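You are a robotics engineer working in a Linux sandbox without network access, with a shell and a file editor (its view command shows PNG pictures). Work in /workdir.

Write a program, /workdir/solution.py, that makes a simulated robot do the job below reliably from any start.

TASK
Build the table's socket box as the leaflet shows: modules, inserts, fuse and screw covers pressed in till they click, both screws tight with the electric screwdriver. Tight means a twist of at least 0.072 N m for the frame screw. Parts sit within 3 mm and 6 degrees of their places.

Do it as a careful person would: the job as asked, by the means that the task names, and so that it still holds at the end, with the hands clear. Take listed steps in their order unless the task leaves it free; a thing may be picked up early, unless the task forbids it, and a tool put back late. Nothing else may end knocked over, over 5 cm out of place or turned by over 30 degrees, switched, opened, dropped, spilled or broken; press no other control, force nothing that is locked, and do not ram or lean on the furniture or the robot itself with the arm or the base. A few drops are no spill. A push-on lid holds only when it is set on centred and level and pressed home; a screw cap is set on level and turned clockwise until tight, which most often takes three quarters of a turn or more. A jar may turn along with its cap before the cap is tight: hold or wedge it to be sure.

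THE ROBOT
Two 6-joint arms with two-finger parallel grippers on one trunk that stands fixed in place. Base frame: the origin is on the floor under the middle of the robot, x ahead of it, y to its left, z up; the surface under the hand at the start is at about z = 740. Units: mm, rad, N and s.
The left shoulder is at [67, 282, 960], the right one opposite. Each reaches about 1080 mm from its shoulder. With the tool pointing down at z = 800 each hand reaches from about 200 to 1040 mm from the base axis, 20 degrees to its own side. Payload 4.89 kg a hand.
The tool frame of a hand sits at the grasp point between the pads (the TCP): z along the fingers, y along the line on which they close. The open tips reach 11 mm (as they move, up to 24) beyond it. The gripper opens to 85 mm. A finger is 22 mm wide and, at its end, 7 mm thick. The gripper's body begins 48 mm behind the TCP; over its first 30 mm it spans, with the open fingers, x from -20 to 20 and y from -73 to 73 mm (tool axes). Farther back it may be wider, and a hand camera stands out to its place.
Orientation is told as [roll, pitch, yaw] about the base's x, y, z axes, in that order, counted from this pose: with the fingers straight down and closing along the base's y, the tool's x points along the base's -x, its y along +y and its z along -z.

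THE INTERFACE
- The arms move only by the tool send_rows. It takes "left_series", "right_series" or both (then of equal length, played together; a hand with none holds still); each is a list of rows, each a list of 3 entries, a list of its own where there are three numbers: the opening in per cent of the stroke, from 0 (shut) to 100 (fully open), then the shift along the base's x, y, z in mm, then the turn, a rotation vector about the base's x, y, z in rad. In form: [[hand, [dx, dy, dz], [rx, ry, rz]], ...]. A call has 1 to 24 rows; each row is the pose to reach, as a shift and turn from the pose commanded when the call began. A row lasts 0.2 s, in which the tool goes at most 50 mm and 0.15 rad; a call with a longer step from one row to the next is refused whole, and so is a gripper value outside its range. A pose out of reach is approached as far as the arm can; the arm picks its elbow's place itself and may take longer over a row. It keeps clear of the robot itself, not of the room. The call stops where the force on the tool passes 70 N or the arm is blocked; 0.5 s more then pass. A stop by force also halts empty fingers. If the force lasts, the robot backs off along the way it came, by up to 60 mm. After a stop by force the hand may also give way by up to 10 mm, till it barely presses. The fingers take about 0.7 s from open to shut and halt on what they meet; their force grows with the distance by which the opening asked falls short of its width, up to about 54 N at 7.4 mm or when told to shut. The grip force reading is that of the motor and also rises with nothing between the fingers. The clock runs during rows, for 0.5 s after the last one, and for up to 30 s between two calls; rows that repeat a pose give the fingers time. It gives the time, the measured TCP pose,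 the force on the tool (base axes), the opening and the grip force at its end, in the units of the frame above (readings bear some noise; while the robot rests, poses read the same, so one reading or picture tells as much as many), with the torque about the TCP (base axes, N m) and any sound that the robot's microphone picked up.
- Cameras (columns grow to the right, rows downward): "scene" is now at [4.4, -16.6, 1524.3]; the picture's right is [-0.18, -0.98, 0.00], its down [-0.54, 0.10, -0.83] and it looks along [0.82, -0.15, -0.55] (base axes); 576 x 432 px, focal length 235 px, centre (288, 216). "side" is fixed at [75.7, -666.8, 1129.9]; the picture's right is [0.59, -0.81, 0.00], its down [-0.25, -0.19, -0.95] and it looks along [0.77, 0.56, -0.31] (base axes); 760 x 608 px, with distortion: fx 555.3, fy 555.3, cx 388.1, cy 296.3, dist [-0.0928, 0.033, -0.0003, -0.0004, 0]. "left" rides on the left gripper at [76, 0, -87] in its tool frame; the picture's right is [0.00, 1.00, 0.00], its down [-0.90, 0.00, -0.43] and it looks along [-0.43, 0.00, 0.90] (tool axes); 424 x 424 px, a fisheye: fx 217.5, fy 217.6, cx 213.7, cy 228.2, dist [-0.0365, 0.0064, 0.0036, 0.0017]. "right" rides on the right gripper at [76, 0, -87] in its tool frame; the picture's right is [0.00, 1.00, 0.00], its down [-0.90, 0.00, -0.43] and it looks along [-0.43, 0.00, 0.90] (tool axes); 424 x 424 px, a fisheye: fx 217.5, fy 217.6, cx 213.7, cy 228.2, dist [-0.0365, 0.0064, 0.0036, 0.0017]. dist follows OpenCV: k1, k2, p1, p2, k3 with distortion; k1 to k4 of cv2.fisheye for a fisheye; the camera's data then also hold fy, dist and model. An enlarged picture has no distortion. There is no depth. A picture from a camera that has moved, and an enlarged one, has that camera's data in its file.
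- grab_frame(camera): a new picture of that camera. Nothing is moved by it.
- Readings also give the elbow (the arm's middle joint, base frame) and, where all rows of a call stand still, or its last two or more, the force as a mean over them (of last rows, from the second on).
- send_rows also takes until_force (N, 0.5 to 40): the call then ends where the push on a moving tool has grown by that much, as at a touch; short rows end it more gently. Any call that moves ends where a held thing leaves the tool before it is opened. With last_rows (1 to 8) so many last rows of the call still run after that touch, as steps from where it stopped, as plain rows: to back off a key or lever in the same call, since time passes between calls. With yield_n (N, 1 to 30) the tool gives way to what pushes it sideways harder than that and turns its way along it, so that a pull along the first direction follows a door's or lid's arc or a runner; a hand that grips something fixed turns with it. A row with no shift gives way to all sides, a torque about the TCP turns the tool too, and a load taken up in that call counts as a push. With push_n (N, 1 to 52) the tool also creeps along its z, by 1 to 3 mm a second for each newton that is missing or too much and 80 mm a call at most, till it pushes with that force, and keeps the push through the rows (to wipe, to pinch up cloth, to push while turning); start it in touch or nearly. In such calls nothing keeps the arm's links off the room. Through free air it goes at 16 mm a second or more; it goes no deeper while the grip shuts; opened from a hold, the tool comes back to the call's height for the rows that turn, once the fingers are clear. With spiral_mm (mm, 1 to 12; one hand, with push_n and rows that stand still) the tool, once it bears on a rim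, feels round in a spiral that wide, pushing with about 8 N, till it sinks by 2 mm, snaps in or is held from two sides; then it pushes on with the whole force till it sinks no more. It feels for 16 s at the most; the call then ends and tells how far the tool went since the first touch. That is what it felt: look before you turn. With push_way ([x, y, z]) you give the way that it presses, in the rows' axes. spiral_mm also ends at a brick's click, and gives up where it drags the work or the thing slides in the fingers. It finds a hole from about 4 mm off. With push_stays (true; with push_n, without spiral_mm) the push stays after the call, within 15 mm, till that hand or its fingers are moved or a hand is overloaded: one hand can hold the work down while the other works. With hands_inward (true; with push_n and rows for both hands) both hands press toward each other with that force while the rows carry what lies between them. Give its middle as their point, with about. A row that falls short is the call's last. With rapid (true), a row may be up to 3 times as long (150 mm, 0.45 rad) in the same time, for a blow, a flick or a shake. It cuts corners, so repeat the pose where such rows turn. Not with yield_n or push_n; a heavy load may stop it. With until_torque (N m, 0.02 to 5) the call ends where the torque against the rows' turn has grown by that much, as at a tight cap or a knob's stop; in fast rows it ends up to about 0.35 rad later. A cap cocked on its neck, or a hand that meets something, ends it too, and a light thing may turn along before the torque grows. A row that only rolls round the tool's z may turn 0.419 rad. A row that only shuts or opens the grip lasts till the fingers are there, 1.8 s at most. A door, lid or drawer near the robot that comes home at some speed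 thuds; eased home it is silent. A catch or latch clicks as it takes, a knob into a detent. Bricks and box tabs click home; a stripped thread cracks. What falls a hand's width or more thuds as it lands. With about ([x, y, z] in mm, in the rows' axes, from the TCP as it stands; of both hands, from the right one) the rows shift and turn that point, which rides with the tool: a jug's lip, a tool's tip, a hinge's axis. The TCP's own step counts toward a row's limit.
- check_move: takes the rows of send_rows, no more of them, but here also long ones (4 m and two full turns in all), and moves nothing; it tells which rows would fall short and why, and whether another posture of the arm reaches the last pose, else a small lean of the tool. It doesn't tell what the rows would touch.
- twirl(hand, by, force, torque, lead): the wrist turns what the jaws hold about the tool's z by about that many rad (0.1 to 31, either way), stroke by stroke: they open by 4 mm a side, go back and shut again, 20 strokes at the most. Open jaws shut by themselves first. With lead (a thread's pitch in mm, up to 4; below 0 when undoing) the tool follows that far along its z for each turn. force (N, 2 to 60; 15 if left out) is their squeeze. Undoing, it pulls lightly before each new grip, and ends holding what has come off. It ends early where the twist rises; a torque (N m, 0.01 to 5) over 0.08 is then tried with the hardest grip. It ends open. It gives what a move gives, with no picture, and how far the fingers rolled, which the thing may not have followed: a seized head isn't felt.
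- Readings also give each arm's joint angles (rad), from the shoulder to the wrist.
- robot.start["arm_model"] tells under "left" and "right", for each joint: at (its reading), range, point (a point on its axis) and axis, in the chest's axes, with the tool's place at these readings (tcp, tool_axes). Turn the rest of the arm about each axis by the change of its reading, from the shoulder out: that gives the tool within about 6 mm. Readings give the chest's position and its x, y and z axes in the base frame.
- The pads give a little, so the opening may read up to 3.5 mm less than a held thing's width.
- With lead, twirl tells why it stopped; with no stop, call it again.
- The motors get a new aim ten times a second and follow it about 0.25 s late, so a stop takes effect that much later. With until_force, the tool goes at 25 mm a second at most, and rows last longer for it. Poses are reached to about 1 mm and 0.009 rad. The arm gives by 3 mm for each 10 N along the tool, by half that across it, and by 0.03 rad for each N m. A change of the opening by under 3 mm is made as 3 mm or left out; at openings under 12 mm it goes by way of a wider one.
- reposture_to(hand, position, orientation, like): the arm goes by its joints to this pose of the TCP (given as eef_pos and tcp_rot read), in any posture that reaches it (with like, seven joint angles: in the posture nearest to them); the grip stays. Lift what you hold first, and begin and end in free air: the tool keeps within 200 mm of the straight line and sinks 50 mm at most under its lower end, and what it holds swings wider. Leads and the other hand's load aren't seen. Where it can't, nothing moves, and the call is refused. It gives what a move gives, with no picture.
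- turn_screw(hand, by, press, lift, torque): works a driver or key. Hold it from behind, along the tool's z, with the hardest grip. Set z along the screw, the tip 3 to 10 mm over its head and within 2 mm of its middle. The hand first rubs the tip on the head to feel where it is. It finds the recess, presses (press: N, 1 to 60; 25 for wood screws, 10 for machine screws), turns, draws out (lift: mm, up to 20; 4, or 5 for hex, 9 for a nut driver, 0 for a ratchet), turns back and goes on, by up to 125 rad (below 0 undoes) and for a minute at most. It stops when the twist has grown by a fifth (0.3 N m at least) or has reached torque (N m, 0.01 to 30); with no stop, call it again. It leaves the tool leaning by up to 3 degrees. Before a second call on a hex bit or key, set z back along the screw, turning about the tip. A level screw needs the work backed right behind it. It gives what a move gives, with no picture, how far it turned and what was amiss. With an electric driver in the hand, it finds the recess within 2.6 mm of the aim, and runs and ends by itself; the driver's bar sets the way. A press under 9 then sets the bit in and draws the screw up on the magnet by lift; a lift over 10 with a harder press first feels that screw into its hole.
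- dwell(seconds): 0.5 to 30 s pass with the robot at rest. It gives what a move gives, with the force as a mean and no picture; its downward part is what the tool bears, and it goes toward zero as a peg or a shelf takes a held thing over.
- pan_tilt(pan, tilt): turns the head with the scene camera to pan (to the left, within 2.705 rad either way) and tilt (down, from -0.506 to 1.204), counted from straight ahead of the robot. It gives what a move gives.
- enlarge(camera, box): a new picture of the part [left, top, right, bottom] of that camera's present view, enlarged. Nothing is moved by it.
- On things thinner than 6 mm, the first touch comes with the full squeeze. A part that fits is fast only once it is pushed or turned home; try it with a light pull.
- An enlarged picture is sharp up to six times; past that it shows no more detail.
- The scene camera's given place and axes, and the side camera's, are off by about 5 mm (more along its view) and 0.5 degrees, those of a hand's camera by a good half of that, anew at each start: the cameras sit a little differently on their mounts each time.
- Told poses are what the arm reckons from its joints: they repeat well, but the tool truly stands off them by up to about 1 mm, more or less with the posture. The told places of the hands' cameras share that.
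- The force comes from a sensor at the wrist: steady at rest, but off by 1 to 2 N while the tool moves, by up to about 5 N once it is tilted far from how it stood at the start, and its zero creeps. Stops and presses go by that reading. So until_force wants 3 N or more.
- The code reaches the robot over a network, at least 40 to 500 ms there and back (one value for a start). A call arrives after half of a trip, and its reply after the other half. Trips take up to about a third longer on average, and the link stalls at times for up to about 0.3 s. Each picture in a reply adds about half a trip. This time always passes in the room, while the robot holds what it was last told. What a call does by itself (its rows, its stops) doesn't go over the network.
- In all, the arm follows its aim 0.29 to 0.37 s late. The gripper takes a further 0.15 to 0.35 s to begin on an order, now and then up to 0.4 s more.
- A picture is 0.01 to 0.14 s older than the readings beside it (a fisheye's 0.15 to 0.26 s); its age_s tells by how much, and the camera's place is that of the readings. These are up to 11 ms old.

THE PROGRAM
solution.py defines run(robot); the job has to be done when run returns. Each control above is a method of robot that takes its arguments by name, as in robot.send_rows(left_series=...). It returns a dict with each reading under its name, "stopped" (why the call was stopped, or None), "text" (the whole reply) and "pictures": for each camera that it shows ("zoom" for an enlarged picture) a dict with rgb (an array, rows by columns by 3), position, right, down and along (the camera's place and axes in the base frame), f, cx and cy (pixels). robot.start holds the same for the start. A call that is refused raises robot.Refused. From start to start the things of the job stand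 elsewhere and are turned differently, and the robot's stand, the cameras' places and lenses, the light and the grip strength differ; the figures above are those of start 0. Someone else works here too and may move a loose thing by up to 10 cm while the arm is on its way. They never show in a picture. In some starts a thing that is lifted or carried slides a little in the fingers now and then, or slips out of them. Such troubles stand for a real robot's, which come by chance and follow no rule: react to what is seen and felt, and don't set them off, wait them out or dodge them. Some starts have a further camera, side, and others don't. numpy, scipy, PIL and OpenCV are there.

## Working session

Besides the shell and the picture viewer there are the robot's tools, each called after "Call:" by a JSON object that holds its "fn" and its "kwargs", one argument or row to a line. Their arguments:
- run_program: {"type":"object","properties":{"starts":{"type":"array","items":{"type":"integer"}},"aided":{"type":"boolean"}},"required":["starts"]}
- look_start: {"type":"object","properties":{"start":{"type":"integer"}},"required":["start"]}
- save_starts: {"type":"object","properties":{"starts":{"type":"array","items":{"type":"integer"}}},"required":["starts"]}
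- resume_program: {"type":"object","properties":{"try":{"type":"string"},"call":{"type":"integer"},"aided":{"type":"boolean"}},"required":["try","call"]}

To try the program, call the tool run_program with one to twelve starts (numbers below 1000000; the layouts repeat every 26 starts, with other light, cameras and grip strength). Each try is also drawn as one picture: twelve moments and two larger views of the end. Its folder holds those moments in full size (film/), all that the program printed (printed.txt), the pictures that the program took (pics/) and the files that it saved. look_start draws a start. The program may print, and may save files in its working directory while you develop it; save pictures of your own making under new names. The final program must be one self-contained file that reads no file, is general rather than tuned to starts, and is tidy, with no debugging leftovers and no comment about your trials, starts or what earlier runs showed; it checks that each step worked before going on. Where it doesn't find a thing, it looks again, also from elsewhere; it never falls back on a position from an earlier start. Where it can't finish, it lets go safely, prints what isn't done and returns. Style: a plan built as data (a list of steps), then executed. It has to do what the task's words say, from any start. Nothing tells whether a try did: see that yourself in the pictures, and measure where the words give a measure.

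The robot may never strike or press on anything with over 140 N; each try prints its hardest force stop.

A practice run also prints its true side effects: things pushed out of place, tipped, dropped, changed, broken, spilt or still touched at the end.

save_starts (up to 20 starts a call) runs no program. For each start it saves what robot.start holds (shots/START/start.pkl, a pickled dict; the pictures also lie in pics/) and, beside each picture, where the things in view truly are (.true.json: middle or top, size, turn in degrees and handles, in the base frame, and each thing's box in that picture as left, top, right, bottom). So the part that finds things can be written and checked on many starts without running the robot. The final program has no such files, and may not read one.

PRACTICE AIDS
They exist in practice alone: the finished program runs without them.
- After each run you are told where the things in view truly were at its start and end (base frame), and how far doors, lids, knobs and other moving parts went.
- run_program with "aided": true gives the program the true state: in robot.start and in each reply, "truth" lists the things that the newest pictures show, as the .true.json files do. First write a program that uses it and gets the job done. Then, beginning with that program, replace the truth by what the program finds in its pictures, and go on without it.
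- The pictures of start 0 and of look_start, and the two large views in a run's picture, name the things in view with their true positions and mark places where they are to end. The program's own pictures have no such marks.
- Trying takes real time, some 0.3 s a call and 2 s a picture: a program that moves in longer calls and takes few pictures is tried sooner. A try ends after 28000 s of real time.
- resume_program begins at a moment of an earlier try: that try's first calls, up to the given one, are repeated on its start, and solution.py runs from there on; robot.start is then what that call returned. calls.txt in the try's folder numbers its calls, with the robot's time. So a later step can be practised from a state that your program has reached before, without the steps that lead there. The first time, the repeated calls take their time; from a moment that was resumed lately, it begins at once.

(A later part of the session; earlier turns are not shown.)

```bash
cd /workdir; cat src/40_vision.py
```

```text
# ----------------------------------------------------------------------------
# Vision: laying shapes over pictures
# ----------------------------------------------------------------------------

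def sample(image, pixels):
    """The image's values at these pixels, which have the form (rows, columns, 2)."""
    return cv2.remap(image, np.float32(pixels), None, cv2.INTER_LINEAR, borderMode=cv2.BORDER_REPLICATE)


# Tint (log of red and of blue over green), its tolerance, and the range of the log brightness,
# all in a light that gives the table its usual green and the brightness 1.
TABLE_GREEN = np.array([0.86, 1.0, 0.87])
COLOURS = {
    "table": (-0.15, -0.14, 0.07, -0.9, 0.4), "aluminium": (-0.03, 0.0, 0.08, -0.8, 2.0),
    "white": (-0.01, -0.03, 0.08, -0.15, 2.0), "grey": (-0.03, 0.01, 0.08, -0.9, 0.15),
    "black": (0.0, 0.01, 0.13, -4.0, 0.0), "hole": (0.0, -0.1, 0.5, -5.0, -0.45),
    "steel": (-0.08, -0.07, 0.14, -3.0, 2.0),
    "beige": (0.08, -0.22, 0.1, -0.6, 0.7), "wood": (0.2, -0.42, 0.14, -1.1, 0.5),
    "teal": (-0.85, 0.0, 0.15, -1.5, 0.5), "green": (-0.65, -0.5, 0.15, -1.6, 0.4),
    "blue": (-0.45, 0.52, 0.17, -1.5, 0.5), "purple": (0.2, 0.45, 0.17, -1.6, 0.4),
    "yellow": (0.12, -1.05, 0.17, -1.2, 0.6), "orange": (0.6, -0.78, 0.2, -1.2, 0.6),
    "red": (1.0, -0.08, 0.2, -1.3, 0.6), "label": (0.13, -1.4, 0.4, -2.0, 1.0),
}


def table_colour(rgb, expected):
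    """The colour of the table in this picture: that of the pixels with about the expected tint."""
    pixels = cv2.blur(rgb, (3, 3))[::4, ::4].reshape(-1, 3) + 3.0
    tint = np.log(pixels / expected)
    alike = np.linalg.norm(tint - tint.mean(1, keepdims=True), axis=1) < 0.06
    return np.median(pixels[alike], 0) if alike.mean() > 0.1 else expected


def colour_map(picture, name):
    """How well each pixel has this colour, from 0 to 1."""
    if name.startswith("not "):
        return 1 - colour_map(picture, name[4:])
    cache = picture.cache
    if name == "edge" and name not in cache:
        cache[name] = np.minimum(1.6 * edge_maps(picture, 8).max(0), 1)
    if "tint" not in cache:
        even = (cv2.GaussianBlur(np.float32(picture.rgb), (0, 0), 0.8) + 3) * np.float32(
            TABLE_GREEN / table_colour(picture.rgb, picture.table))
        cache["tint"], cache["light"] = np.log(even[..., ::2] / even[..., 1:2]), np.log(even.mean(2))
    if name not in cache:
        *usual, tolerance, darkest, lightest = COLOURS[name]
        usual, tint, light = np.float32(usual), cache["tint"], cache["light"]
        if usual @ usual > 0.22:        # glare and shade pale or deepen a strong colour
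            usual = usual * np.clip(tint @ usual / (usual @ usual), 0.55, 2.0)[..., None]
        match = np.clip(2 - 1.5 * np.linalg.norm(tint - usual, axis=2) / tolerance, 0, 1)
        match *= np.clip(0.5 + 5 * np.minimum(light - darkest, lightest - light), 0, 1)
        if name == "steel":             # it mirrors the table, and shows by its glints and shades
            patchy = np.abs(light - cv2.medianBlur(light, 5)) + np.abs(light - cv2.blur(light, (11, 11)))
            match *= np.clip(cv2.blur(patchy, (3, 3)) / 0.06 - 0.5, 0, 1)
        cache[name] = np.float16(match)
    return cache[name]


def hand_boxes(opening):
    """The gripper as boxes in the tool frame, for what it hides."""
    half, tip, boxes = opening / 2, tip_length(opening), Boxes.between((-38, -42, -130), (32, 42, -62))
    boxes += Boxes.between((-20, -30, -70), (20, 30, -48))
    for sign in (-1, 1):
        boxes += Boxes.between((-11, sign * (half + 0.3), tip - 38), (11, sign * (half + 7.5), tip - 1))
        boxes += Boxes.between((-8, sign * (half + 7), tip - 38), (8, sign * (half + 13.5), tip - 4))
        boxes += Boxes.between((-19, sign * (half - 1), tip - 56), (19, sign * (half + 30), tip - 38))
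        boxes += Boxes.between((-19, sign * (half * 0.4 + 2), -70), (19, sign * (half + 40), tip - 56))
    return boxes


class View:
    """A picture together with what stands in the way in it."""

    def __init__(self, picture, others=Boxes()):
        self.picture = picture
        self.blockers = (others + hand_boxes(picture.opening).moved(picture.tool)).grown(0.5)

    def _shown(self, shape, place, local, normals):
        """Which of these surface points of the placed shape are in sight."""
        points, eye = apply(place, local), self.picture.eye
        shown = self.picture.inside(self.picture.project(points))
        blockers = self.blockers.near(np.vstack([points[shown], eye]), 0)
        shown[shown] = ~(shape.boxes.grown(-0.2).hide((local + 0.4 * normals)[shown], point_of(inverse(place), eye))
                         | blockers.hide(points[shown], eye))
        return shown

    def outline(self, shape, place):
        """The shape's visible edges: their points, their normals in the picture, their weights."""
        centres, ways, first, second, radius, clear = np.split(shape.edges, (3, 6, 9, 12, 13), 1)
        sight = unit(point_of(inverse(place), self.picture.eye) - centres)
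        a, b = (first * sight).sum(1, keepdims=True), (second * sight).sum(1, keepdims=True)
        crease = (a > 0) & (b > 0)
        normals = unit(np.where(crease, first + second, first * abs(b) + second * abs(a)))
        weights = np.where(crease, clear * (np.minimum(a, b) > 0.12), 1.0 * ((a > 0) | (b > 0)))[:, 0]
        keep = (weights > 0.05) & (np.abs((ways * sight).sum(1)) < 0.95)
        local = centres + radius * normals
        keep[keep] = self._shown(shape, place, local[keep], (normals * (1 + radius))[keep])
        points = apply(place, local[keep])
        along = unit(self.picture.project(points + ways[keep] @ place[:3, :3].T) - self.picture.project(points))
        return points, along[:, ::-1] * (1, -1), weights[keep]

    def spots(self, shape, place):
        """The shape's visible spots of colour."""
        local, normals = shape.spots[:, :3], shape.spots[:, 3:]
        keep = (unit(point_of(inverse(place), self.picture.eye) - local) * normals).sum(1) > 0.3
        keep[keep] = self._shown(shape, place, local[keep], normals[keep])
        return apply(place, local[keep]), shape.colours[keep]

    def tells(self, shape, place):
        """For each of the shape's visible tells, how well it has its colour."""
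        eye = point_of(inverse(place), self.picture.eye)
        return [look_up(colour_map(self.picture, colour)[None], 0, self.picture.project(point_of(place, point)))
                for point, normal, colour in shape.tells
                if unit(eye - point) @ normal > 0.25 and self._shown(shape, place, point[None], normal[None])[0]]

    def edge_offsets(self, pixels, across, reach):
        """How far along `across` the nearest good edge lies from each pixel, and how clear it is."""
        if "smooth" not in self.picture.cache:
            self.picture.cache["smooth"] = cv2.GaussianBlur(np.float32(self.picture.rgb), (0, 0), 0.7)
        offsets = np.arange(-math.ceil(reach) - 2, math.ceil(reach) + 2.1, 0.5)
        lines = pixels[:, None] + offsets[:, None] * across[:, None]
        along = (across[:, ::-1] * (1, -1))[:, None]
        profile = sum(sample(self.picture.cache["smooth"], lines + k * along) for k in (-2, 0, 2)) / 3
        slope = np.linalg.norm(profile[:, 4:] - profile[:, :-4], axis=2)
        contrast = slope / (profile[:, 2:-2].mean(2) + 40)
        offsets = offsets[2:-2]
        peak = np.zeros(slope.shape, bool)
        peak[:, 1:-1] = (slope[:, 1:-1] >= slope[:, :-2]) & (slope[:, 1:-1] > slope[:, 2:])
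        clarity = peak * contrast ** 2 / (contrast ** 2 + 0.09 ** 2)
        best = (clarity * contrast ** 0.3 * np.exp(-(offsets / reach) ** 2))[:, 1:-1].argmax(1) + 1
        rows = np.arange(len(pixels))
        before, top, after = (slope[rows, best + k] for k in (-1, 0, 1))
        fraction = np.clip(0.5 * (after - before) / np.maximum(2 * top - before - after, 1e-6), -1, 1)
        return offsets[best] + 0.5 * fraction, clarity[rows, best]


def firmness(axis, slide, spin, lift, lean):
    """Weights for a thing that lies against a plane: it may slide and spin in it, but hardly leave it."""
    normal = np.outer(axis, axis)
    weights = np.zeros((6, 6))
    weights[:3, :3] = normal / lift ** 2 + (np.eye(3) - normal) / slide ** 2
    weights[3:, 3:] = normal / spin ** 2 + (np.eye(3) - normal) / lean ** 2
    return weights


def fit(sights, guess, prior, reaches=(6, 4, 3, 2, 2), expected=None):
    """Moves a shape from the guess till its edges lie on those of the pictures.

    sights: pairs of a view and the shape that it shows. Gives the pose and the share of the
    edges that were found.
    """
    place, support, pivot = guess, 0.0, None
    expected = guess if expected is None else expected
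    for reach in reaches:
        outlines = [(view, *view.outline(shape, place)) for view, shape in sights]
        outlines = [outline for outline in outlines if len(outline[1]) > 5]
        if not outlines:
            return guess, 0.0
        if pivot is None:
            pivot = point_of(inverse(place), np.vstack([outline[1] for outline in outlines]).mean(0))
        middle, rows = point_of(place, pivot), []
        for view, points, across, weights in outlines:
            picture = view.picture
            pixels = picture.project(points)
            offsets, clarity = view.edge_offsets(pixels, across, reach)
            slopes = np.stack([((picture.project(points + 0.01 * e) - pixels) * across).sum(1) / 0.01
                               for e in (X, Y, Z)], 1)
            noise = math.hypot(0.4, 0.05 * picture.scale(middle))
            rows.append(np.column_stack([slopes, np.cross(points - middle, slopes), offsets]) / noise)
            rows[-1] = np.column_stack([rows[-1], weights, clarity])
        rows = np.vstack(rows)
        jacobian, offsets, weights, clarity = rows[:, :6], rows[:, 6], rows[:, 7], rows[:, 8]
        astray = np.concatenate([point_of(expected, pivot) - middle,
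                                 turn_vector(expected[:3, :3] @ place[:3, :3].T)])
        twist = np.zeros(6)
        for width in (2.0 * reach, 1.2 * reach, 0.7 * reach, 0.7 * reach):
            trust = weights * clarity / (1 + ((offsets - jacobian @ twist) / width) ** 2) ** 2
            weighted = jacobian.T * trust * min(1, 60 / weights.sum())
            twist = np.linalg.solve(weighted @ jacobian + prior, weighted @ offsets + prior @ astray)
        place = twisted(place, twist, middle)
        support = np.average(clarity / (1 + ((offsets - jacobian @ twist) / 3) ** 4), weights=weights)
    return place, support


def edge_maps(picture, spread):
    """For eight directions, how clear an edge runs within `spread` pixels of each pixel."""
    if ("edges", spread) not in picture.cache:
        smooth = cv2.GaussianBlur(np.float32(picture.rgb), (0, 0), 0.8)
        slopes = np.stack([cv2.Sobel(smooth, -1, *order) / 4 for order in ((1, 0), (0, 1))], -1)
        energy = (slopes ** 2).sum(-1)
        main = np.take_along_axis(slopes, energy.argmax(2)[..., None, None], 2)[:, :, 0]
        contrast = energy.sum(2) / (smooth.mean(2) + 40) ** 2
        angle, maps = np.arctan2(main[..., 1], main[..., 0]), []
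        for k in range(8):
            clarity = contrast / (contrast + 0.14 ** 2) * np.cos(angle - np.float32(k * math.pi / 8)) ** 6
            clarity = cv2.dilate(clarity, np.ones((spread // 2 * 2 + 1,) * 2))
            maps.append(cv2.GaussianBlur(clarity, (0, 0), 0.3 + 0.35 * spread))
        picture.cache["edges", spread] = np.float16(maps)
    return picture.cache["edges", spread]


def look_up(maps, layers, pixels):
    columns, rows = np.moveaxis(np.rint(pixels).astype(int), -1, 0)
    return maps[layers, rows.clip(0, maps.shape[1] - 1), columns.clip(0, maps.shape[2] - 1)].astype(np.float32)


def search(sights, places, shifts, step):
    """Tries every one of the places with every shift, and gives the pose that matches best."""
    best, most = places[0], -1.0
    for place in places:
        edges, colours = [np.zeros((len(shifts), 0))], [np.zeros((len(shifts), 0))]
        for view, shape in sights:
            picture = view.picture
            points, across, weights = view.outline(shape, place)
            if len(points) > 5:
                few = np.flatnonzero(weights > 0.5)[::len(points) // 150 + 1]
                layers = np.rint(np.arctan2(across[few, 1], across[few, 0]) * 8 / math.pi).astype(int) % 8
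                spread = min((1, 2, 4, 8), key=lambda n: abs(n - step * picture.scale(points.mean(0))))
                pixels = picture.project(points[few] + shifts[:, None])
                edges.append(look_up(edge_maps(picture, spread), layers, pixels))
            points, names = view.spots(shape, place)
            for name in set(names):
                pixels = picture.project(points[names == name][::len(points) // 80 + 1] + shifts[:, None])
                colours.append(look_up(colour_map(picture, name)[None], 0, pixels))
        scores = sum(found.sum(1) / (found.shape[1] + 2) for found in map(np.hstack, (edges, colours)))
        if scores.max() > most:
            best, most = shifted(place, shifts[scores.argmax()]), scores.max()
    return best


def grid(axes, reach, step):
    """Shifts along these axes, up to `reach` either way."""
    steps = np.linspace(-reach, reach, 2 * math.ceil(reach / step) + 1)
    return np.array(list(itertools.product(steps, repeat=len(axes)))) @ np.array(axes)


def colour_share(sights, place, only=None):
    """The share of the shape's visible spots (or of those of one colour) that look as they should."""
    found = [np.zeros(0)]
    for view, shape in sights:
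        points, names = view.spots(shape, place)
        for name in set(names) & {only} if only else set(names):
            pixels = view.picture.project(points[names == name])
            found.append(look_up(colour_map(view.picture, name)[None], 0, pixels))
    found = np.concatenate(found)
    return found.sum() / (len(found) + 0.5)


def locate(shape, guess, views, reach, swing, axis=Z, lift=1.0, lean=0.005):
    """Finds a shape that may be `reach` mm and `swing` rad from the guess, square to the axis.

    Gives its pose, and a score from 0 to 1 for how well the pictures bear it out.
    """
    sights = [(view, shape) for view in views]
    points = np.vstack([view.outline(shape, guess)[0] for view in views] + [np.zeros((0, 3))])
    if len(points) < 10:
        return guess, 0.0
    middle = points.mean(0)
    size = np.linalg.norm(np.cross(points - middle, axis), axis=1).mean() * 1.3
    finest = 1.5 / max(view.picture.scale(middle) for view in views)
    first = unit(np.cross(axis, guess[:3, np.abs(axis @ guess[:3, :3]).argmin()]))
    place, step = guess, max(reach / 8, finest, size * swing / 40)
    while True:
        angles = grid([[1]], min(swing, math.pi), 1.5 * step / size)
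        places = [twisted(place, np.concatenate([np.zeros(3), angle * axis]), middle) for angle in angles]
        place = search(sights, places, grid([first, np.cross(axis, first)], reach, step), step)
        if step < 2.5 * finest:
            break
        reach, swing, step = 1.5 * step, min(swing, 2 * step / size), max(step / 3, finest)
    place, support = fit(sights, place, firmness(axis, 3.0, 3.0 / size, min(lift, shape.size / 80), min(lean, 0.6 / shape.size)))
    glare = 0.4 if finest < 0.5 else 0.0        # from close by, glare may wash out a thing's colour
    return place, math.sqrt(support * max(colour_share(sights, place), glare))


def recognise(kind, shape, guesses, views, reach, before, trust=0.0):
    """Tells which way round a thing lies, near one of the guesses; the first counts `trust` more.

    Gives its pose, its score, and by how much that way leads the next best.
    Of ways that look the same, the one that is nearest to its pose `before` is taken.
    """
    def apart(a, b):
        return min(gap(twin, b)[1] for twin in a @ kind.alike())

    ways = []
    for guess in guesses:
        found, _ = locate(shape, guess, views, reach, kind.swing(guess))
        for quarter in range(4):
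            place = twisted(found, quarter * math.pi / 2 * np.eye(6)[5], point_of(found, shape.middle))
            if all(apart(place, other) > 0.3 for _, _, other in ways):
                place, _ = locate(shape, place, views, 2, 0.02)
                fits = [(view, *locate(shape, place, [view], 1.5, 0.01)) for view in views]
                score = np.mean([score for _, _, score in fits if score] or 0)
                tells = [match - 0.5 for view, seen, _ in fits for match in view.tells(kind.shape, seen)]
                weight = 20 * score + 7 * sum(tells) / (len(tells) + 2) - 0.2 * apart(place, before)
                ways.append((weight + trust * (guess is guesses[0]), score, place))
    ways.sort(key=lambda way: -way[0])
    if DEBUG: print([(round(w, 1), round(s, 2), round(math.degrees(apart(p, DEBUG[0])))) for w, s, p in ways[:4]])
    weight, score, place = ways[0]
    twins = place @ kind.alike()[:None if kind.symmetry else 1]
    return min(twins, key=lambda twin: gap(twin, before)[1]), score, weight - (ways + [(0,)])[1][0]


def locate_held(shape, guess, views):
    """Finds a shape between the fingers, where it may have slid and swung; gives its pose and support."""
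    sights, picture = [(view, shape) for view in views], views[0].picture
    closing, slack = picture.tool[:3, 1], max(1, gap(picture.tool, guess)[0] / 40)
    snug = firmness(closing, 0.1, 0.001, 0.1, 0.001) / slack ** 2
    place, support = fit(sights, guess, snug)
    if support < 0.7:
        across = unit(np.cross(closing, guess[:3, 3] - picture.eye))
        nearby = search(sights, [guess], grid([across], 2, 0.2), 0.2)
        place, support = max((place, support), fit(sights, nearby, snug, expected=guess), key=lambda pair: pair[1])
    if support < 0.7:
        slid, _ = locate(shape, guess, views, 9, min(0.35, 25 / shape.size), closing, 0.1, 0.001)
        slid, better = fit(sights, slid, firmness(closing, 1, 0.02, 0.1, 0.001), (3, 2, 2), guess)
        if better > max(support + 0.15, 0.65):
            return slid, better
    return place, support


def locate_in(pictures, others, shape, guess, swing):
    """Locates a shape in those of the pictures that show most of it."""
    views = [View(picture, others) for picture in pictures]
    shown = np.array([len(view.outline(shape, guess)[0]) for view in views])
    order = [k for k in np.argsort(-shown)[:2 if shape.size < 150 else 6] if shown[k] > 0.3 * shown.max()]
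    return locate(shape, guess, [views[k] for k in order], min(4 + shape.size / 9, 16), swing)


class TopView:
    """The table as seen from above, put together from several pictures."""
    CELL = 2.0
    ORIGIN, CELLS = np.array([480.0, -760.0]), (380, 760)

    def __init__(self, pictures, known):
        self.pictures, self.known = pictures, known
        self.clear = [self._clear(picture) for picture in pictures]
        table, self.coverage = self.colour("table", TABLE)
        self.bare = table > 0.5
        _, patches = cv2.connectedComponents(cv2.morphologyEx(np.uint8(self.bare), cv2.MORPH_OPEN, np.ones((11, 11))))
        largest = np.bincount(patches.ravel(), patches.ravel() > 0).argmax()
        self.on_table = cv2.fillConvexPoly(np.zeros(self.CELLS, np.uint8),
                                           cv2.convexHull(cv2.findNonZero(np.uint8(patches == largest))), 1)

    def inland(self, points):
        """How far these points lie from the table's edge."""
        depth = cv2.distanceTransform(np.pad(self.on_table[1:-1, 1:-1], 1), cv2.DIST_L2, 3) * self.CELL
        return look_up(depth[None], 0, ((points[..., :2] - self.ORIGIN) / self.CELL)[..., ::-1])

    def _clear(self, picture):
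        """The pixels that show neither the hand nor a thing that is known already."""
        clear = np.ones(picture.rgb.shape[:2], np.float32)
        for corners in (self.known.grown(2) + hand_boxes(picture.opening).moved(picture.tool)).corners():
            if ((corners - picture.eye) @ picture.place[:3, 2]).min() > 5:
                cv2.fillConvexPoly(clear, cv2.convexHull(np.int32(picture.project(corners))), 0)
        return clear

    def colour(self, name, level):
        """For each cell, how well it has this colour, and how many pictures show it."""
        to_base = np.array([[0, self.CELL, self.ORIGIN[0]], [self.CELL, 0, self.ORIGIN[1]], [0, 0, level]])
        total = np.zeros(self.CELLS + (2,), np.float32)
        for picture, clear in zip(self.pictures, self.clear):
            lens = np.array([[picture.f, 0, picture.centre[0]], [0, picture.f, picture.centre[1]], Z])
            warp = lens @ picture.place[:3, :3].T @ (to_base - np.outer(picture.eye, Z))
            layers = cv2.GaussianBlur(np.dstack([colour_map(picture, name) * clear, clear]), (0, 0),
                                      0.4 * self.CELL * picture.f / (picture.eye[2] - level))
            ahead = warp[2, 0] * np.arange(self.CELLS[1]) + warp[2, 1] * np.arange(self.CELLS[0])[:, None]
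            total += (ahead + warp[2, 2] > 0)[..., None] * cv2.warpPerspective(
                layers, warp, self.CELLS[::-1], flags=cv2.INTER_LINEAR | cv2.WARP_INVERSE_MAP)
        return total[..., 0] / np.maximum(total[..., 1], 0.5), total[..., 1]

    def candidates(self, kind, shape, rest, count):
        """The poses at which the table shows a patch of the shape's main colour and its form, and how well."""
        points, normals, height = shape.spots[:, :3], shape.spots[:, 3:], kind.height(rest)
        shown = (normals @ rest[2] > 0.3) & ~shape.boxes.grown(-0.2).hide(points + 0.4 * normals, 1e5 * rest[2])
        name = Counter(shape.colours[shown]).most_common(1)[0][0]
        spots = points[shown & (shape.colours == name)] @ rest.T
        colour, _ = self.colour(name, TABLE + height + spots[:, 2].mean())
        size, moat = np.linalg.norm(spots[:, :2], axis=1).max(), 2 + 2 * shape.spacing + 0.3 * height
        half = math.ceil((size + moat + 8) / self.CELL)
        best, headings = np.zeros(self.CELLS, np.float32), np.zeros(self.CELLS)
        for angle in np.arange(0, math.tau, min(8 / size, 0.5)):
            inner = np.zeros((2 * half + 1,) * 2, np.float32)
            np.add.at(inner, tuple(np.int32(np.rint((spots @ turn(angle * Z).T)[:, :2] / self.CELL) + half).T), 1)
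            away = cv2.distanceTransform(np.uint8(inner == 0), cv2.DIST_L2, 3) * self.CELL
            outer = (away > moat) & (away < moat + 8)
            match = cv2.filter2D(colour, -1, inner / inner.sum() - 0.7 * outer / outer.sum(),
                                 borderType=cv2.BORDER_CONSTANT)
            headings[match > best] = angle
            best = np.maximum(best, match)
        if height < 6:      # what is so low has bare table all round it
            ring = cv2.circle(np.zeros((17, 17), np.float32), (8, 8), 8, 1)
            best *= cv2.filter2D(np.float32(self.bare), -1, ring / ring.sum())
        best *= cv2.erode(self.on_table, np.ones((5, 25)), borderValue=0) | (size > 100)
        for _ in range(count):
            cell = np.unravel_index(best.argmax(), best.shape)
            if best[cell] < 0.15:
                return
            spot = [*(self.ORIGIN + self.CELL * np.array(cell)), TABLE + height]
            yield pose(spot, turn(headings[cell] * Z) @ rest), best[cell]
            cv2.circle(best, (int(cell[1]), int(cell[0])), int(min(size, 30) / self.CELL + 4), 0, -1)

    def find(self, kind, shape, rests):
        """The best match for this shape in the pictures: its pose and its score."""
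        best, most = (None, 0.0), 0.0
        for found, match in self.candidates(kind, shape, kind.rests[0], 3):
            for guess in kind.laid(found, rests) if match > most else ():
                place, score = locate_in(self.pictures, self.known, shape, guess, kind.swing(guess))
                if score * match > most and score > kind.seen:
                    best, most = (place, score), score * match
        return best


def calibrate(arm):
    """Finds where the hand's camera truly sits, by the open fingers in its picture."""
    picture = arm.photo(point_of(arm.tool, (0, 0, 0)), 62)
    mount = picture.place = inverse(picture.tool) @ picture.place
    view = View(picture)
    view.blockers = Boxes()
    sights = [(view, finger_shape())]
    fingers = search(sights, [pose()], grid([X, Y, Z], 10, 0.9), 0.9)
    fingers, support = fit(sights, fingers, firmness(Z, 3, 0.004, 3, 0.004), expected=pose())
    if support > 0.8:
        arm.camera_fix = inverse(arm.mount) @ inverse(fingers) @ mount
    return support > 0.8
```

```bash
cd /workdir; cat src/50_motion.py src/55_bench.py
```

```text
# ----------------------------------------------------------------------------
# Moving clear of things
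# ----------------------------------------------------------------------------

ROOM_HALF_WIDTH = 770.0


def balls_floor(tool, balls):
    """The height of the hand's lowest point."""
    return (apply(tool, balls[:, :3])[:, 2] - balls[:, 3]).min()


def gaps(centres, radii, boxes):
    """For each set of balls, how near it comes to a box, to the table or to the room's sides."""
    if not centres.size:
        return np.zeros(centres.shape[:-2])
    nearest = np.minimum(centres[..., 2] - TABLE, ROOM_HALF_WIDTH - np.abs(centres[..., 1]))
    limit = (nearest - radii).min(-1, keepdims=True).clip(0, 36) + radii
    return (np.minimum(nearest, boxes.near(centres, limit.max()).distance(centres, limit)) - radii).min(-1)


def clearance(side, tools, balls, boxes):
    """How near the arm comes to things at each tool pose; minus infinity where it doesn't reach."""
    posture = Posture(side, tools)
    ok, out = posture.ok, np.full(len(tools), -np.inf)
    out[ok] = np.minimum(gaps(apply(tools[ok], balls[:, :3]), balls[:, 3], boxes),
                         gaps(posture.centres[ok], posture.radii, boxes))
    return out


def route(side, start, goal, balls, boxes, height, vias):
    """Rows that lead to the goal clear of everything, slowly where things are near, and if they can, over the vias.

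    On its way across, the hand keeps `height` mm over the table, above things that may have been moved.
    """
    ends = np.stack([start, goal])
    rolls, room = Posture(side, ends).roll, clearance(side, ends, balls, boxes).clip((-40, -3), 12)
    turning = abs(rolls[1] - rolls[0]) + np.linalg.norm(goal[:3, 2] - start[:3, 2])
    homeward = unit((ARM_BASE * [1, SIDES[side], 1] - ends[:, :3, 3]) * [1, 1, 0])
    detours = itertools.product((0, 12, 25, 45, 70, 110, 160, 230, 300), (0, 25, 70, 150, 260))
    detours = [(rise, pull, ()) for rise, pull in sorted(detours, key=lambda detour: detour[0] + 1.2 * detour[1])]
    for rise, pull, stations in [(rise, 0, vias) for rise in (0, 12, 25, 45, 70) if len(vias)] + detours:
        first, last = ends[:, :3, 3] + pull * homeward
        level = max(min(first[2], last[2]), TABLE + height) + rise
        over = np.array([first, *((x, y, level) for x, y in stations), last])
        over[:, 2] = np.maximum(over[:, 2], level)
        corners = np.stack([start[:3, 3], *over, goal[:3, 3]])
        lengths = np.linalg.norm(np.diff(corners, axis=0), axis=1) + 1e-3
        lengths[1:-1] *= 1 + 120 * turning / lengths[1:-1].sum()
        marks = np.concatenate([[0], lengths.cumsum()])
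        along = np.linspace(0, marks[-1], int(marks[-1] / 4) + 2)
        share = np.interp(along, marks[[1, -2]], (0, 1))
        places = np.stack([np.interp(along, marks, column) for column in corners.T], 1)
        tools = rolled_tools(side, places, start[:3, 2] + share[:, None] * (goal[:3, 2] - start[:3, 2]),
                             rolls[0] + share * (rolls[1] - rolls[0]))
        wanted = np.minimum(np.minimum(room[0] + 0.15 * along, room[1] + 0.15 * along[::-1]), 12) - 1
        check = (along > 8) if not Posture(side, start).ok else along >= 0
        if (clearance(side, tools[check][::5], balls, boxes) < wanted[check][::5]).any():
            continue
        free = clearance(side, tools, balls, boxes)
        if (free >= wanted)[check].all():
            steps = np.linalg.norm(np.diff(places, axis=0), axis=1)
            turns = np.linalg.norm(turn_vector(tools[1:, :3, :3] @ tools[:-1, :3, :3].swapaxes(1, 2)), axis=1)
            pace = np.clip(1.2 * np.maximum(free[1:], 0), 10, 42)
            time = np.concatenate([[0], np.maximum(steps / pace, turns / 0.115).cumsum()])
            rows = np.searchsorted(time, np.linspace(0, time[-1], math.ceil(time[-1]) + 1)[1:-1])
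            return [*tools[rows], goal, goal]
    return None


@lru_cache(None)
def leanings():
    """Tool axes in every direction, upright or leaning about the fingers' closing line."""
    yaws, tilts = np.radians(np.arange(0, 360, 15)), np.radians(np.arange(-45, 61, 15))
    return (turn(yaws[:, None] * Z)[:, None] @ turn(tilts[:, None] * Y) @ DOWN).reshape(-1, 3, 3)


# ----------------------------------------------------------------------------
# The bench: what is known about the things, and how to go and look at them
# ----------------------------------------------------------------------------

THINGS = ["leaflet", "stand", "driver", "housing", "frame", "block", "switch", "mains 1", "mains 2",
          "charger", "grey carrier", "beige carrier", "inlet", "grommet", "fuse", "blue insert",
          "yellow insert", "purple insert", "green insert", "cover 1", "cover 2", "screw 1", "screw 2"]
DRIVER_SEAT = pose([0, 0, 82.5 - BIT])
LOOKING_DISTANCE = 165.0


class Thing:
    """One thing on the table. Once it sits in another, or in a hand, it goes where that one goes."""

    def __init__(self, name):
        self.name, self.kind = name, KINDS[name.rstrip(" 12")]
        self.base, self.seat = None, None
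        self.keyed = False      # whether it must keep its heading, although it looks the same either way
        self.clicked = False
        self.upset = False      # whether it is in doubt which way up it lies
        self.last = None        # its pose when it got lost

    @property
    def place(self):
        return self.seat if self.base is None else self.base.place @ self.seat

    @property
    def root(self):
        return self if self.base is None else self.base.root

    def alike(self):
        return self.kind.alike()[:1 if self.keyed else None]

    def put(self, place, base=None):
        self.base, self.seat = base, place if base is None else inverse(base.place) @ place

    def lose(self):
        self.last, self.upset, self.keyed = self.place, True, False
        self.put(None)

    def is_on(self, other):
        return self is other or isinstance(self.base, Thing) and self.base.is_on(other)


class Bench:
    def __init__(self, robot):
        self.arms = {side: Arm(robot, side) for side in SIDES}
        self.head = Head(robot)
        self.things = {name: Thing(name) for name in THINGS}
        self.top = None

    def __getitem__(self, name):
        return self.things[name]

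    def boxes(self, *without):
        """The bulk of all known things but these, and what sits on them."""
        known = [thing for thing in self.things.values()
                 if thing.seat is not None and not any(map(thing.is_on, without))]
        return sum((thing.kind.shape.boxes.moved(thing.place) for thing in known), Boxes())

    def whole(self, thing):
        """The thing's shape together with all that sits on it."""
        shape = Shape(thing.kind.shape.spacing).add(thing.kind.shape, pose())
        for other in self.things.values():
            if other.base is thing:
                shape.add(self.whole(other), other.seat)
        return shape

    def travel(self, arm, goal):
        """Takes the hand to the goal through free air; the other arm keeps out of the way."""
        for other in self.arms.values():
            if other is not arm:
                self.park(other)
        self._go(arm, goal)

    def spread(self, arm, opening):
        """Opens or shuts the empty hand, where there is room for that."""
        balls = np.vstack([hand_balls(round(arm.opening)), hand_balls(opening)])
        if abs(arm.opening - opening) > 1:
            if clearance(arm.side, arm.aim[None], balls, self.boxes())[0] < 3:
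                self.park(arm)
            arm.grip(opening)

    def park(self, arm):
        self._go(arm, pose([460, -450 * SIDES[arm.side], 1050], DOWN))

    def bare_way(self, thing, goal):
        """Two points by which a small thing is carried to the goal over bare table, so that a slip does least harm."""
        if thing.kind.shape.size > 100:
            return ()
        ground = np.dstack([*np.meshgrid(np.arange(480, 1240, 8), np.arange(-760, 760, 8), indexing="ij"), np.full((95, 190), TABLE + 5)])
        reach = thing.kind.shape.size / 3 + 25
        housing = self["housing"].kind.shape.boxes.moved(self["housing"].place)
        risk = 1 + sum(weight * (1 - room / reach).clip(0, 1) for weight, room in (
            (6, self.boxes(thing).distance(ground)), (12, housing.distance(ground)), (12, self.top.inland(ground))))
        points = np.vstack([thing.place[:2, 3], goal[:2], ground[18:58:4, 20:172:4, :2].reshape(-1, 2)])
        legs = points[:, None] + np.linspace(0.02, 0.98, 25)[:, None, None, None] * (points - points[:, None])
        costs = (look_up(risk[None], 0, (legs - ground[0, 0, :2])[..., ::-1] / 8).mean(0)
                 * np.linalg.norm(points - points[:, None], axis=-1))
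        total = costs[0, :, None] + costs + costs[:, 1]
        return points[[k for k in np.unravel_index(total.argmin(), total.shape) if k > 1]]

    def _go(self, arm, goal):
        distance, angle = gap(goal, arm.aim)
        if distance < 1 and angle < 0.01:
            return
        balls, boxes = hand_balls(round(arm.opening)), self.boxes(arm.held)
        if arm.held:
            load = apply(arm.held.seat, self.whole(arm.held).boxes.points())
            balls = np.vstack([balls, np.pad(load, ((0, 0), (0, 1)))])
        vias = self.bare_way(arm.held, point_of(goal, arm.held.seat[:3, 3])) if arm.held and distance > 60 else ()
        rows = route(arm.side, arm.aim, goal, balls, boxes, 0 if arm.held else 90, vias)
        if rows is None:
            raise Trouble(f"the {arm.side} arm finds no free way")
        near = sum(distance < 45 and angle < 0.01 for distance, angle in (gap(row, goal) for row in rows[1:]))
        near *= balls_floor(goal, balls) < TABLE + 70       # low down, it may meet a thing that has been moved
        if not (arm.send(rows[:len(rows) - near]) and arm.send(rows[len(rows) - near:], until_force=9)):
            raise Trouble(f"the {arm.side} arm did not get through ({arm.stopped})")
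        if gap(arm.tool, goal)[0] > 2.5:
            arm.reach(goal)

    def _overview(self, offset):
        """Pictures of the whole table from above; the cameras are set up on the way."""
        pictures = []
        for side, arm in self.arms.items():
            stations = [(770, 0.0, 715, y) for y in (520, 312, 104)] + [(900, 0.25, 955, y) for y in (104, 312, 520)]
            taken, ready = [], arm.table is not None
            self.spread(arm, STROKE)
            for x, lean, target, y in stations:
                y = offset - y * SIDES[side]
                self.travel(arm, pose([x - abs(offset) / 2, y, 1035], turn(-lean * Y) @ DOWN))
                ready = ready or calibrate(arm)
                taken.append(arm.photo(np.array([target, y, TABLE + 10]), 165))
            arm.table = np.median([picture.rgb[120:300:4, 120:300:4] for picture in taken], (0, 1, 2)) + 3
            for picture in taken:
                picture.table, picture.place = arm.table, arm.camera(picture.tool)
            pictures += taken
        return pictures

    def survey(self, offset=0.0):
        """Finds every loose thing: first where it was, else anywhere on the table."""
        pictures = self._overview(offset)
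        self.top = TopView(pictures, Boxes())
        loose = [thing for thing in self.things.values() if thing.base is None]
        for thing in loose:
            if thing.seat is not None:
                place, score = locate_in(pictures, self.boxes(thing), self.whole(thing), thing.place,
                                         min(thing.kind.swing(thing.place), 0.1))
                thing.put(place)
                if score < thing.kind.seen:
                    thing.lose()
        for thing in loose:
            if thing.name == "driver" and thing.seat is None:
                stand = self["stand"]
                stand.put(stand.place @ stand.kind.alike()[int(stand.place[1, 0] > 0)])
                thing.put(stand.place @ DRIVER_SEAT, stand)
            elif thing.seat is None:
                place, score = TopView(pictures, self.boxes()).find(thing.kind, self.whole(thing), thing.kind.rests * thing.upset)
                note(f"found {thing.name} {score:.2f} {place is not None and place[:3, 3].round()}") if score < 0.6 or thing.upset else None
                thing.put(place)
        for picture in pictures:
            picture.cache.clear()

    def viewpoint(self, thing, points, directions):
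        """An arm, its pose and one of the points to see the thing at, as nearly as can be from its direction."""
        boxes, others, best = self.boxes(), self.boxes(thing), (np.inf, None)
        for (side, arm), angle in itertools.product(self.arms.items(), (0.4, 0.15)):
            sight = np.array([-math.sin(angle), 0, math.cos(angle)])
            for point, direction in zip(points, directions):
                eyes = point - LOOKING_DISTANCE * leanings() @ sight
                tools = pose(eyes - leanings() @ arm.mount[:3, 3], leanings())
                costs = (np.arccos((unit(eyes - point) @ direction).clip(-1, 1)) + 0.1 * (arm.aim[0, 3] < 500)
                         + 0.03 * np.abs(Posture(side, tools).roll - Posture(side, arm.aim).roll)
                         + 0.1 * np.arccos(-tools[:, 2, 2].clip(-1, 1)))
                order = [k for k in np.argsort(costs) if costs[k] < best[0]]
                free = clearance(side, tools[order], hand_balls(STROKE), boxes) > 12
                corners, close = point + 5 * np.array([X, -X, Y, -Y]) + 2 * Z, others.near(point, LOOKING_DISTANCE)
                for k in itertools.compress(order, free):
                    cost = costs[k] + close.hide(corners, eyes[k]).mean()
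                    best = min(best, (cost, (arm, tools[k], point)), key=lambda pair: pair[0])
        if best[1] is None:
            raise Trouble(f"there is no place to see the {thing.name} from")
        return best[1]

    def look_at(self, thing, points, directions, margin):
        """Views of the thing from close by, from the handiest of these directions."""
        arm, tool, point = self.viewpoint(thing, points, directions)
        self.travel(arm, tool)
        shape = thing.kind.shape
        points = [point_of(thing.place, shape.middle)] if shape.size < 100 else [point, *apply(thing.place, [-150 * X, 150 * X])]
        self.looking = arm
        return [View(arm.photo(point, min(shape.size / 2 + margin, 90)), self.boxes(thing)) for point in points]

    def inspect(self, thing):
        """Takes a close look at a loose thing: just where it lies, and which way round. In doubt, it looks from all sides."""
        if thing.seat is None:
            raise Trouble(f"the {thing.name} is not in sight")
        kind, shape = thing.kind, self.whole(thing)
        thing.put(kind.rested(thing.place))
        middle, before = point_of(thing.place, shape.middle), thing.place if thing.last is None else thing.last
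        tells = [(point_of(thing.place, point), unit(thing.place[:3, :3] @ normal + Z))
                 for point, normal, _ in kind.shape.tells[:2] if thing.place[2, :3] @ normal > -0.5]
        views = self.look_at(thing, *zip(*(tells or [(middle, Z)])), 10)
        place, score, lead = recognise(kind, shape, [thing.place], views, 6, before)
        note(f"  #{shot(f'inspect {thing.name} {score:.2f}', views[0], shape, thing.place, place)} inspect {thing.name} {score:.2f} lead {lead:.1f} {(place - thing.place)[:3, 3].round(1)} {true_of(self.looking, thing, place)}", 2)
        if thing.upset or lead < 1.2 or score < kind.seen + 0.2 * (len(kind.rests) > 1):
            way = thing.place[:3, np.abs(thing.place[2, :3]).argmin()]
            for side in (way, np.cross(way, Z), -way, np.cross(Z, way)):
                views += self.look_at(thing, [middle], [unit(side + Z)], 24)
            guesses = kind.laid(thing.place, kind.rests)
            place, score, lead = recognise(kind, shape, guesses, views, 24, before, 1.5 * (not thing.upset))
            note(f"  #{[shot(f'round {thing.name} {score:.2f}', view, shape, thing.place, place) for view in views[1:]][0]} round {thing.name} {score:.2f} lead {lead:.1f} {(place - thing.place)[:3, 3].round(1)} {true_of(self.looking, thing, place)}")
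            if score < kind.seen + 0.05:
                thing.lose()
                raise Trouble(f"the {thing.name} is not where it was")
        thing.put(place)
        thing.upset, thing.last = lead < 1.2, None

    def confirm(self, thing, pictures, reach=5.0):
        """Corrects the place of a thing that isn't held by these pictures, if it shows in them."""
        if thing.base is None:
            thing.put(thing.kind.rested(thing.place))
        shape, views = self.whole(thing), [View(picture, self.boxes(thing)) for picture in pictures]
        if sum(len(view.outline(shape, thing.place)[0]) for view in views) < 25:
            return
        place, score = locate(shape, thing.place, views, reach, min(thing.kind.swing(thing.place), 0.1))
        if score < thing.kind.seen + 0.2:
            wider = locate(shape, thing.place, views, 20, min(thing.kind.swing(thing.place), 0.3))
            place, score = wider if wider[1] > score + 0.1 else (place, score)
        note(f"  #{shot(f'confirm {thing.name} {score:.2f}', views[0], shape, thing.place, place)} confirm {thing.name} {score:.2f} {(place - thing.place)[:3, 3].round(1)}", 1 + (score > thing.kind.seen + 0.1))
        if score < thing.kind.seen:
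            raise Trouble(f"the {thing.name} is not where it was")
        thing.put(place, thing.base)
```

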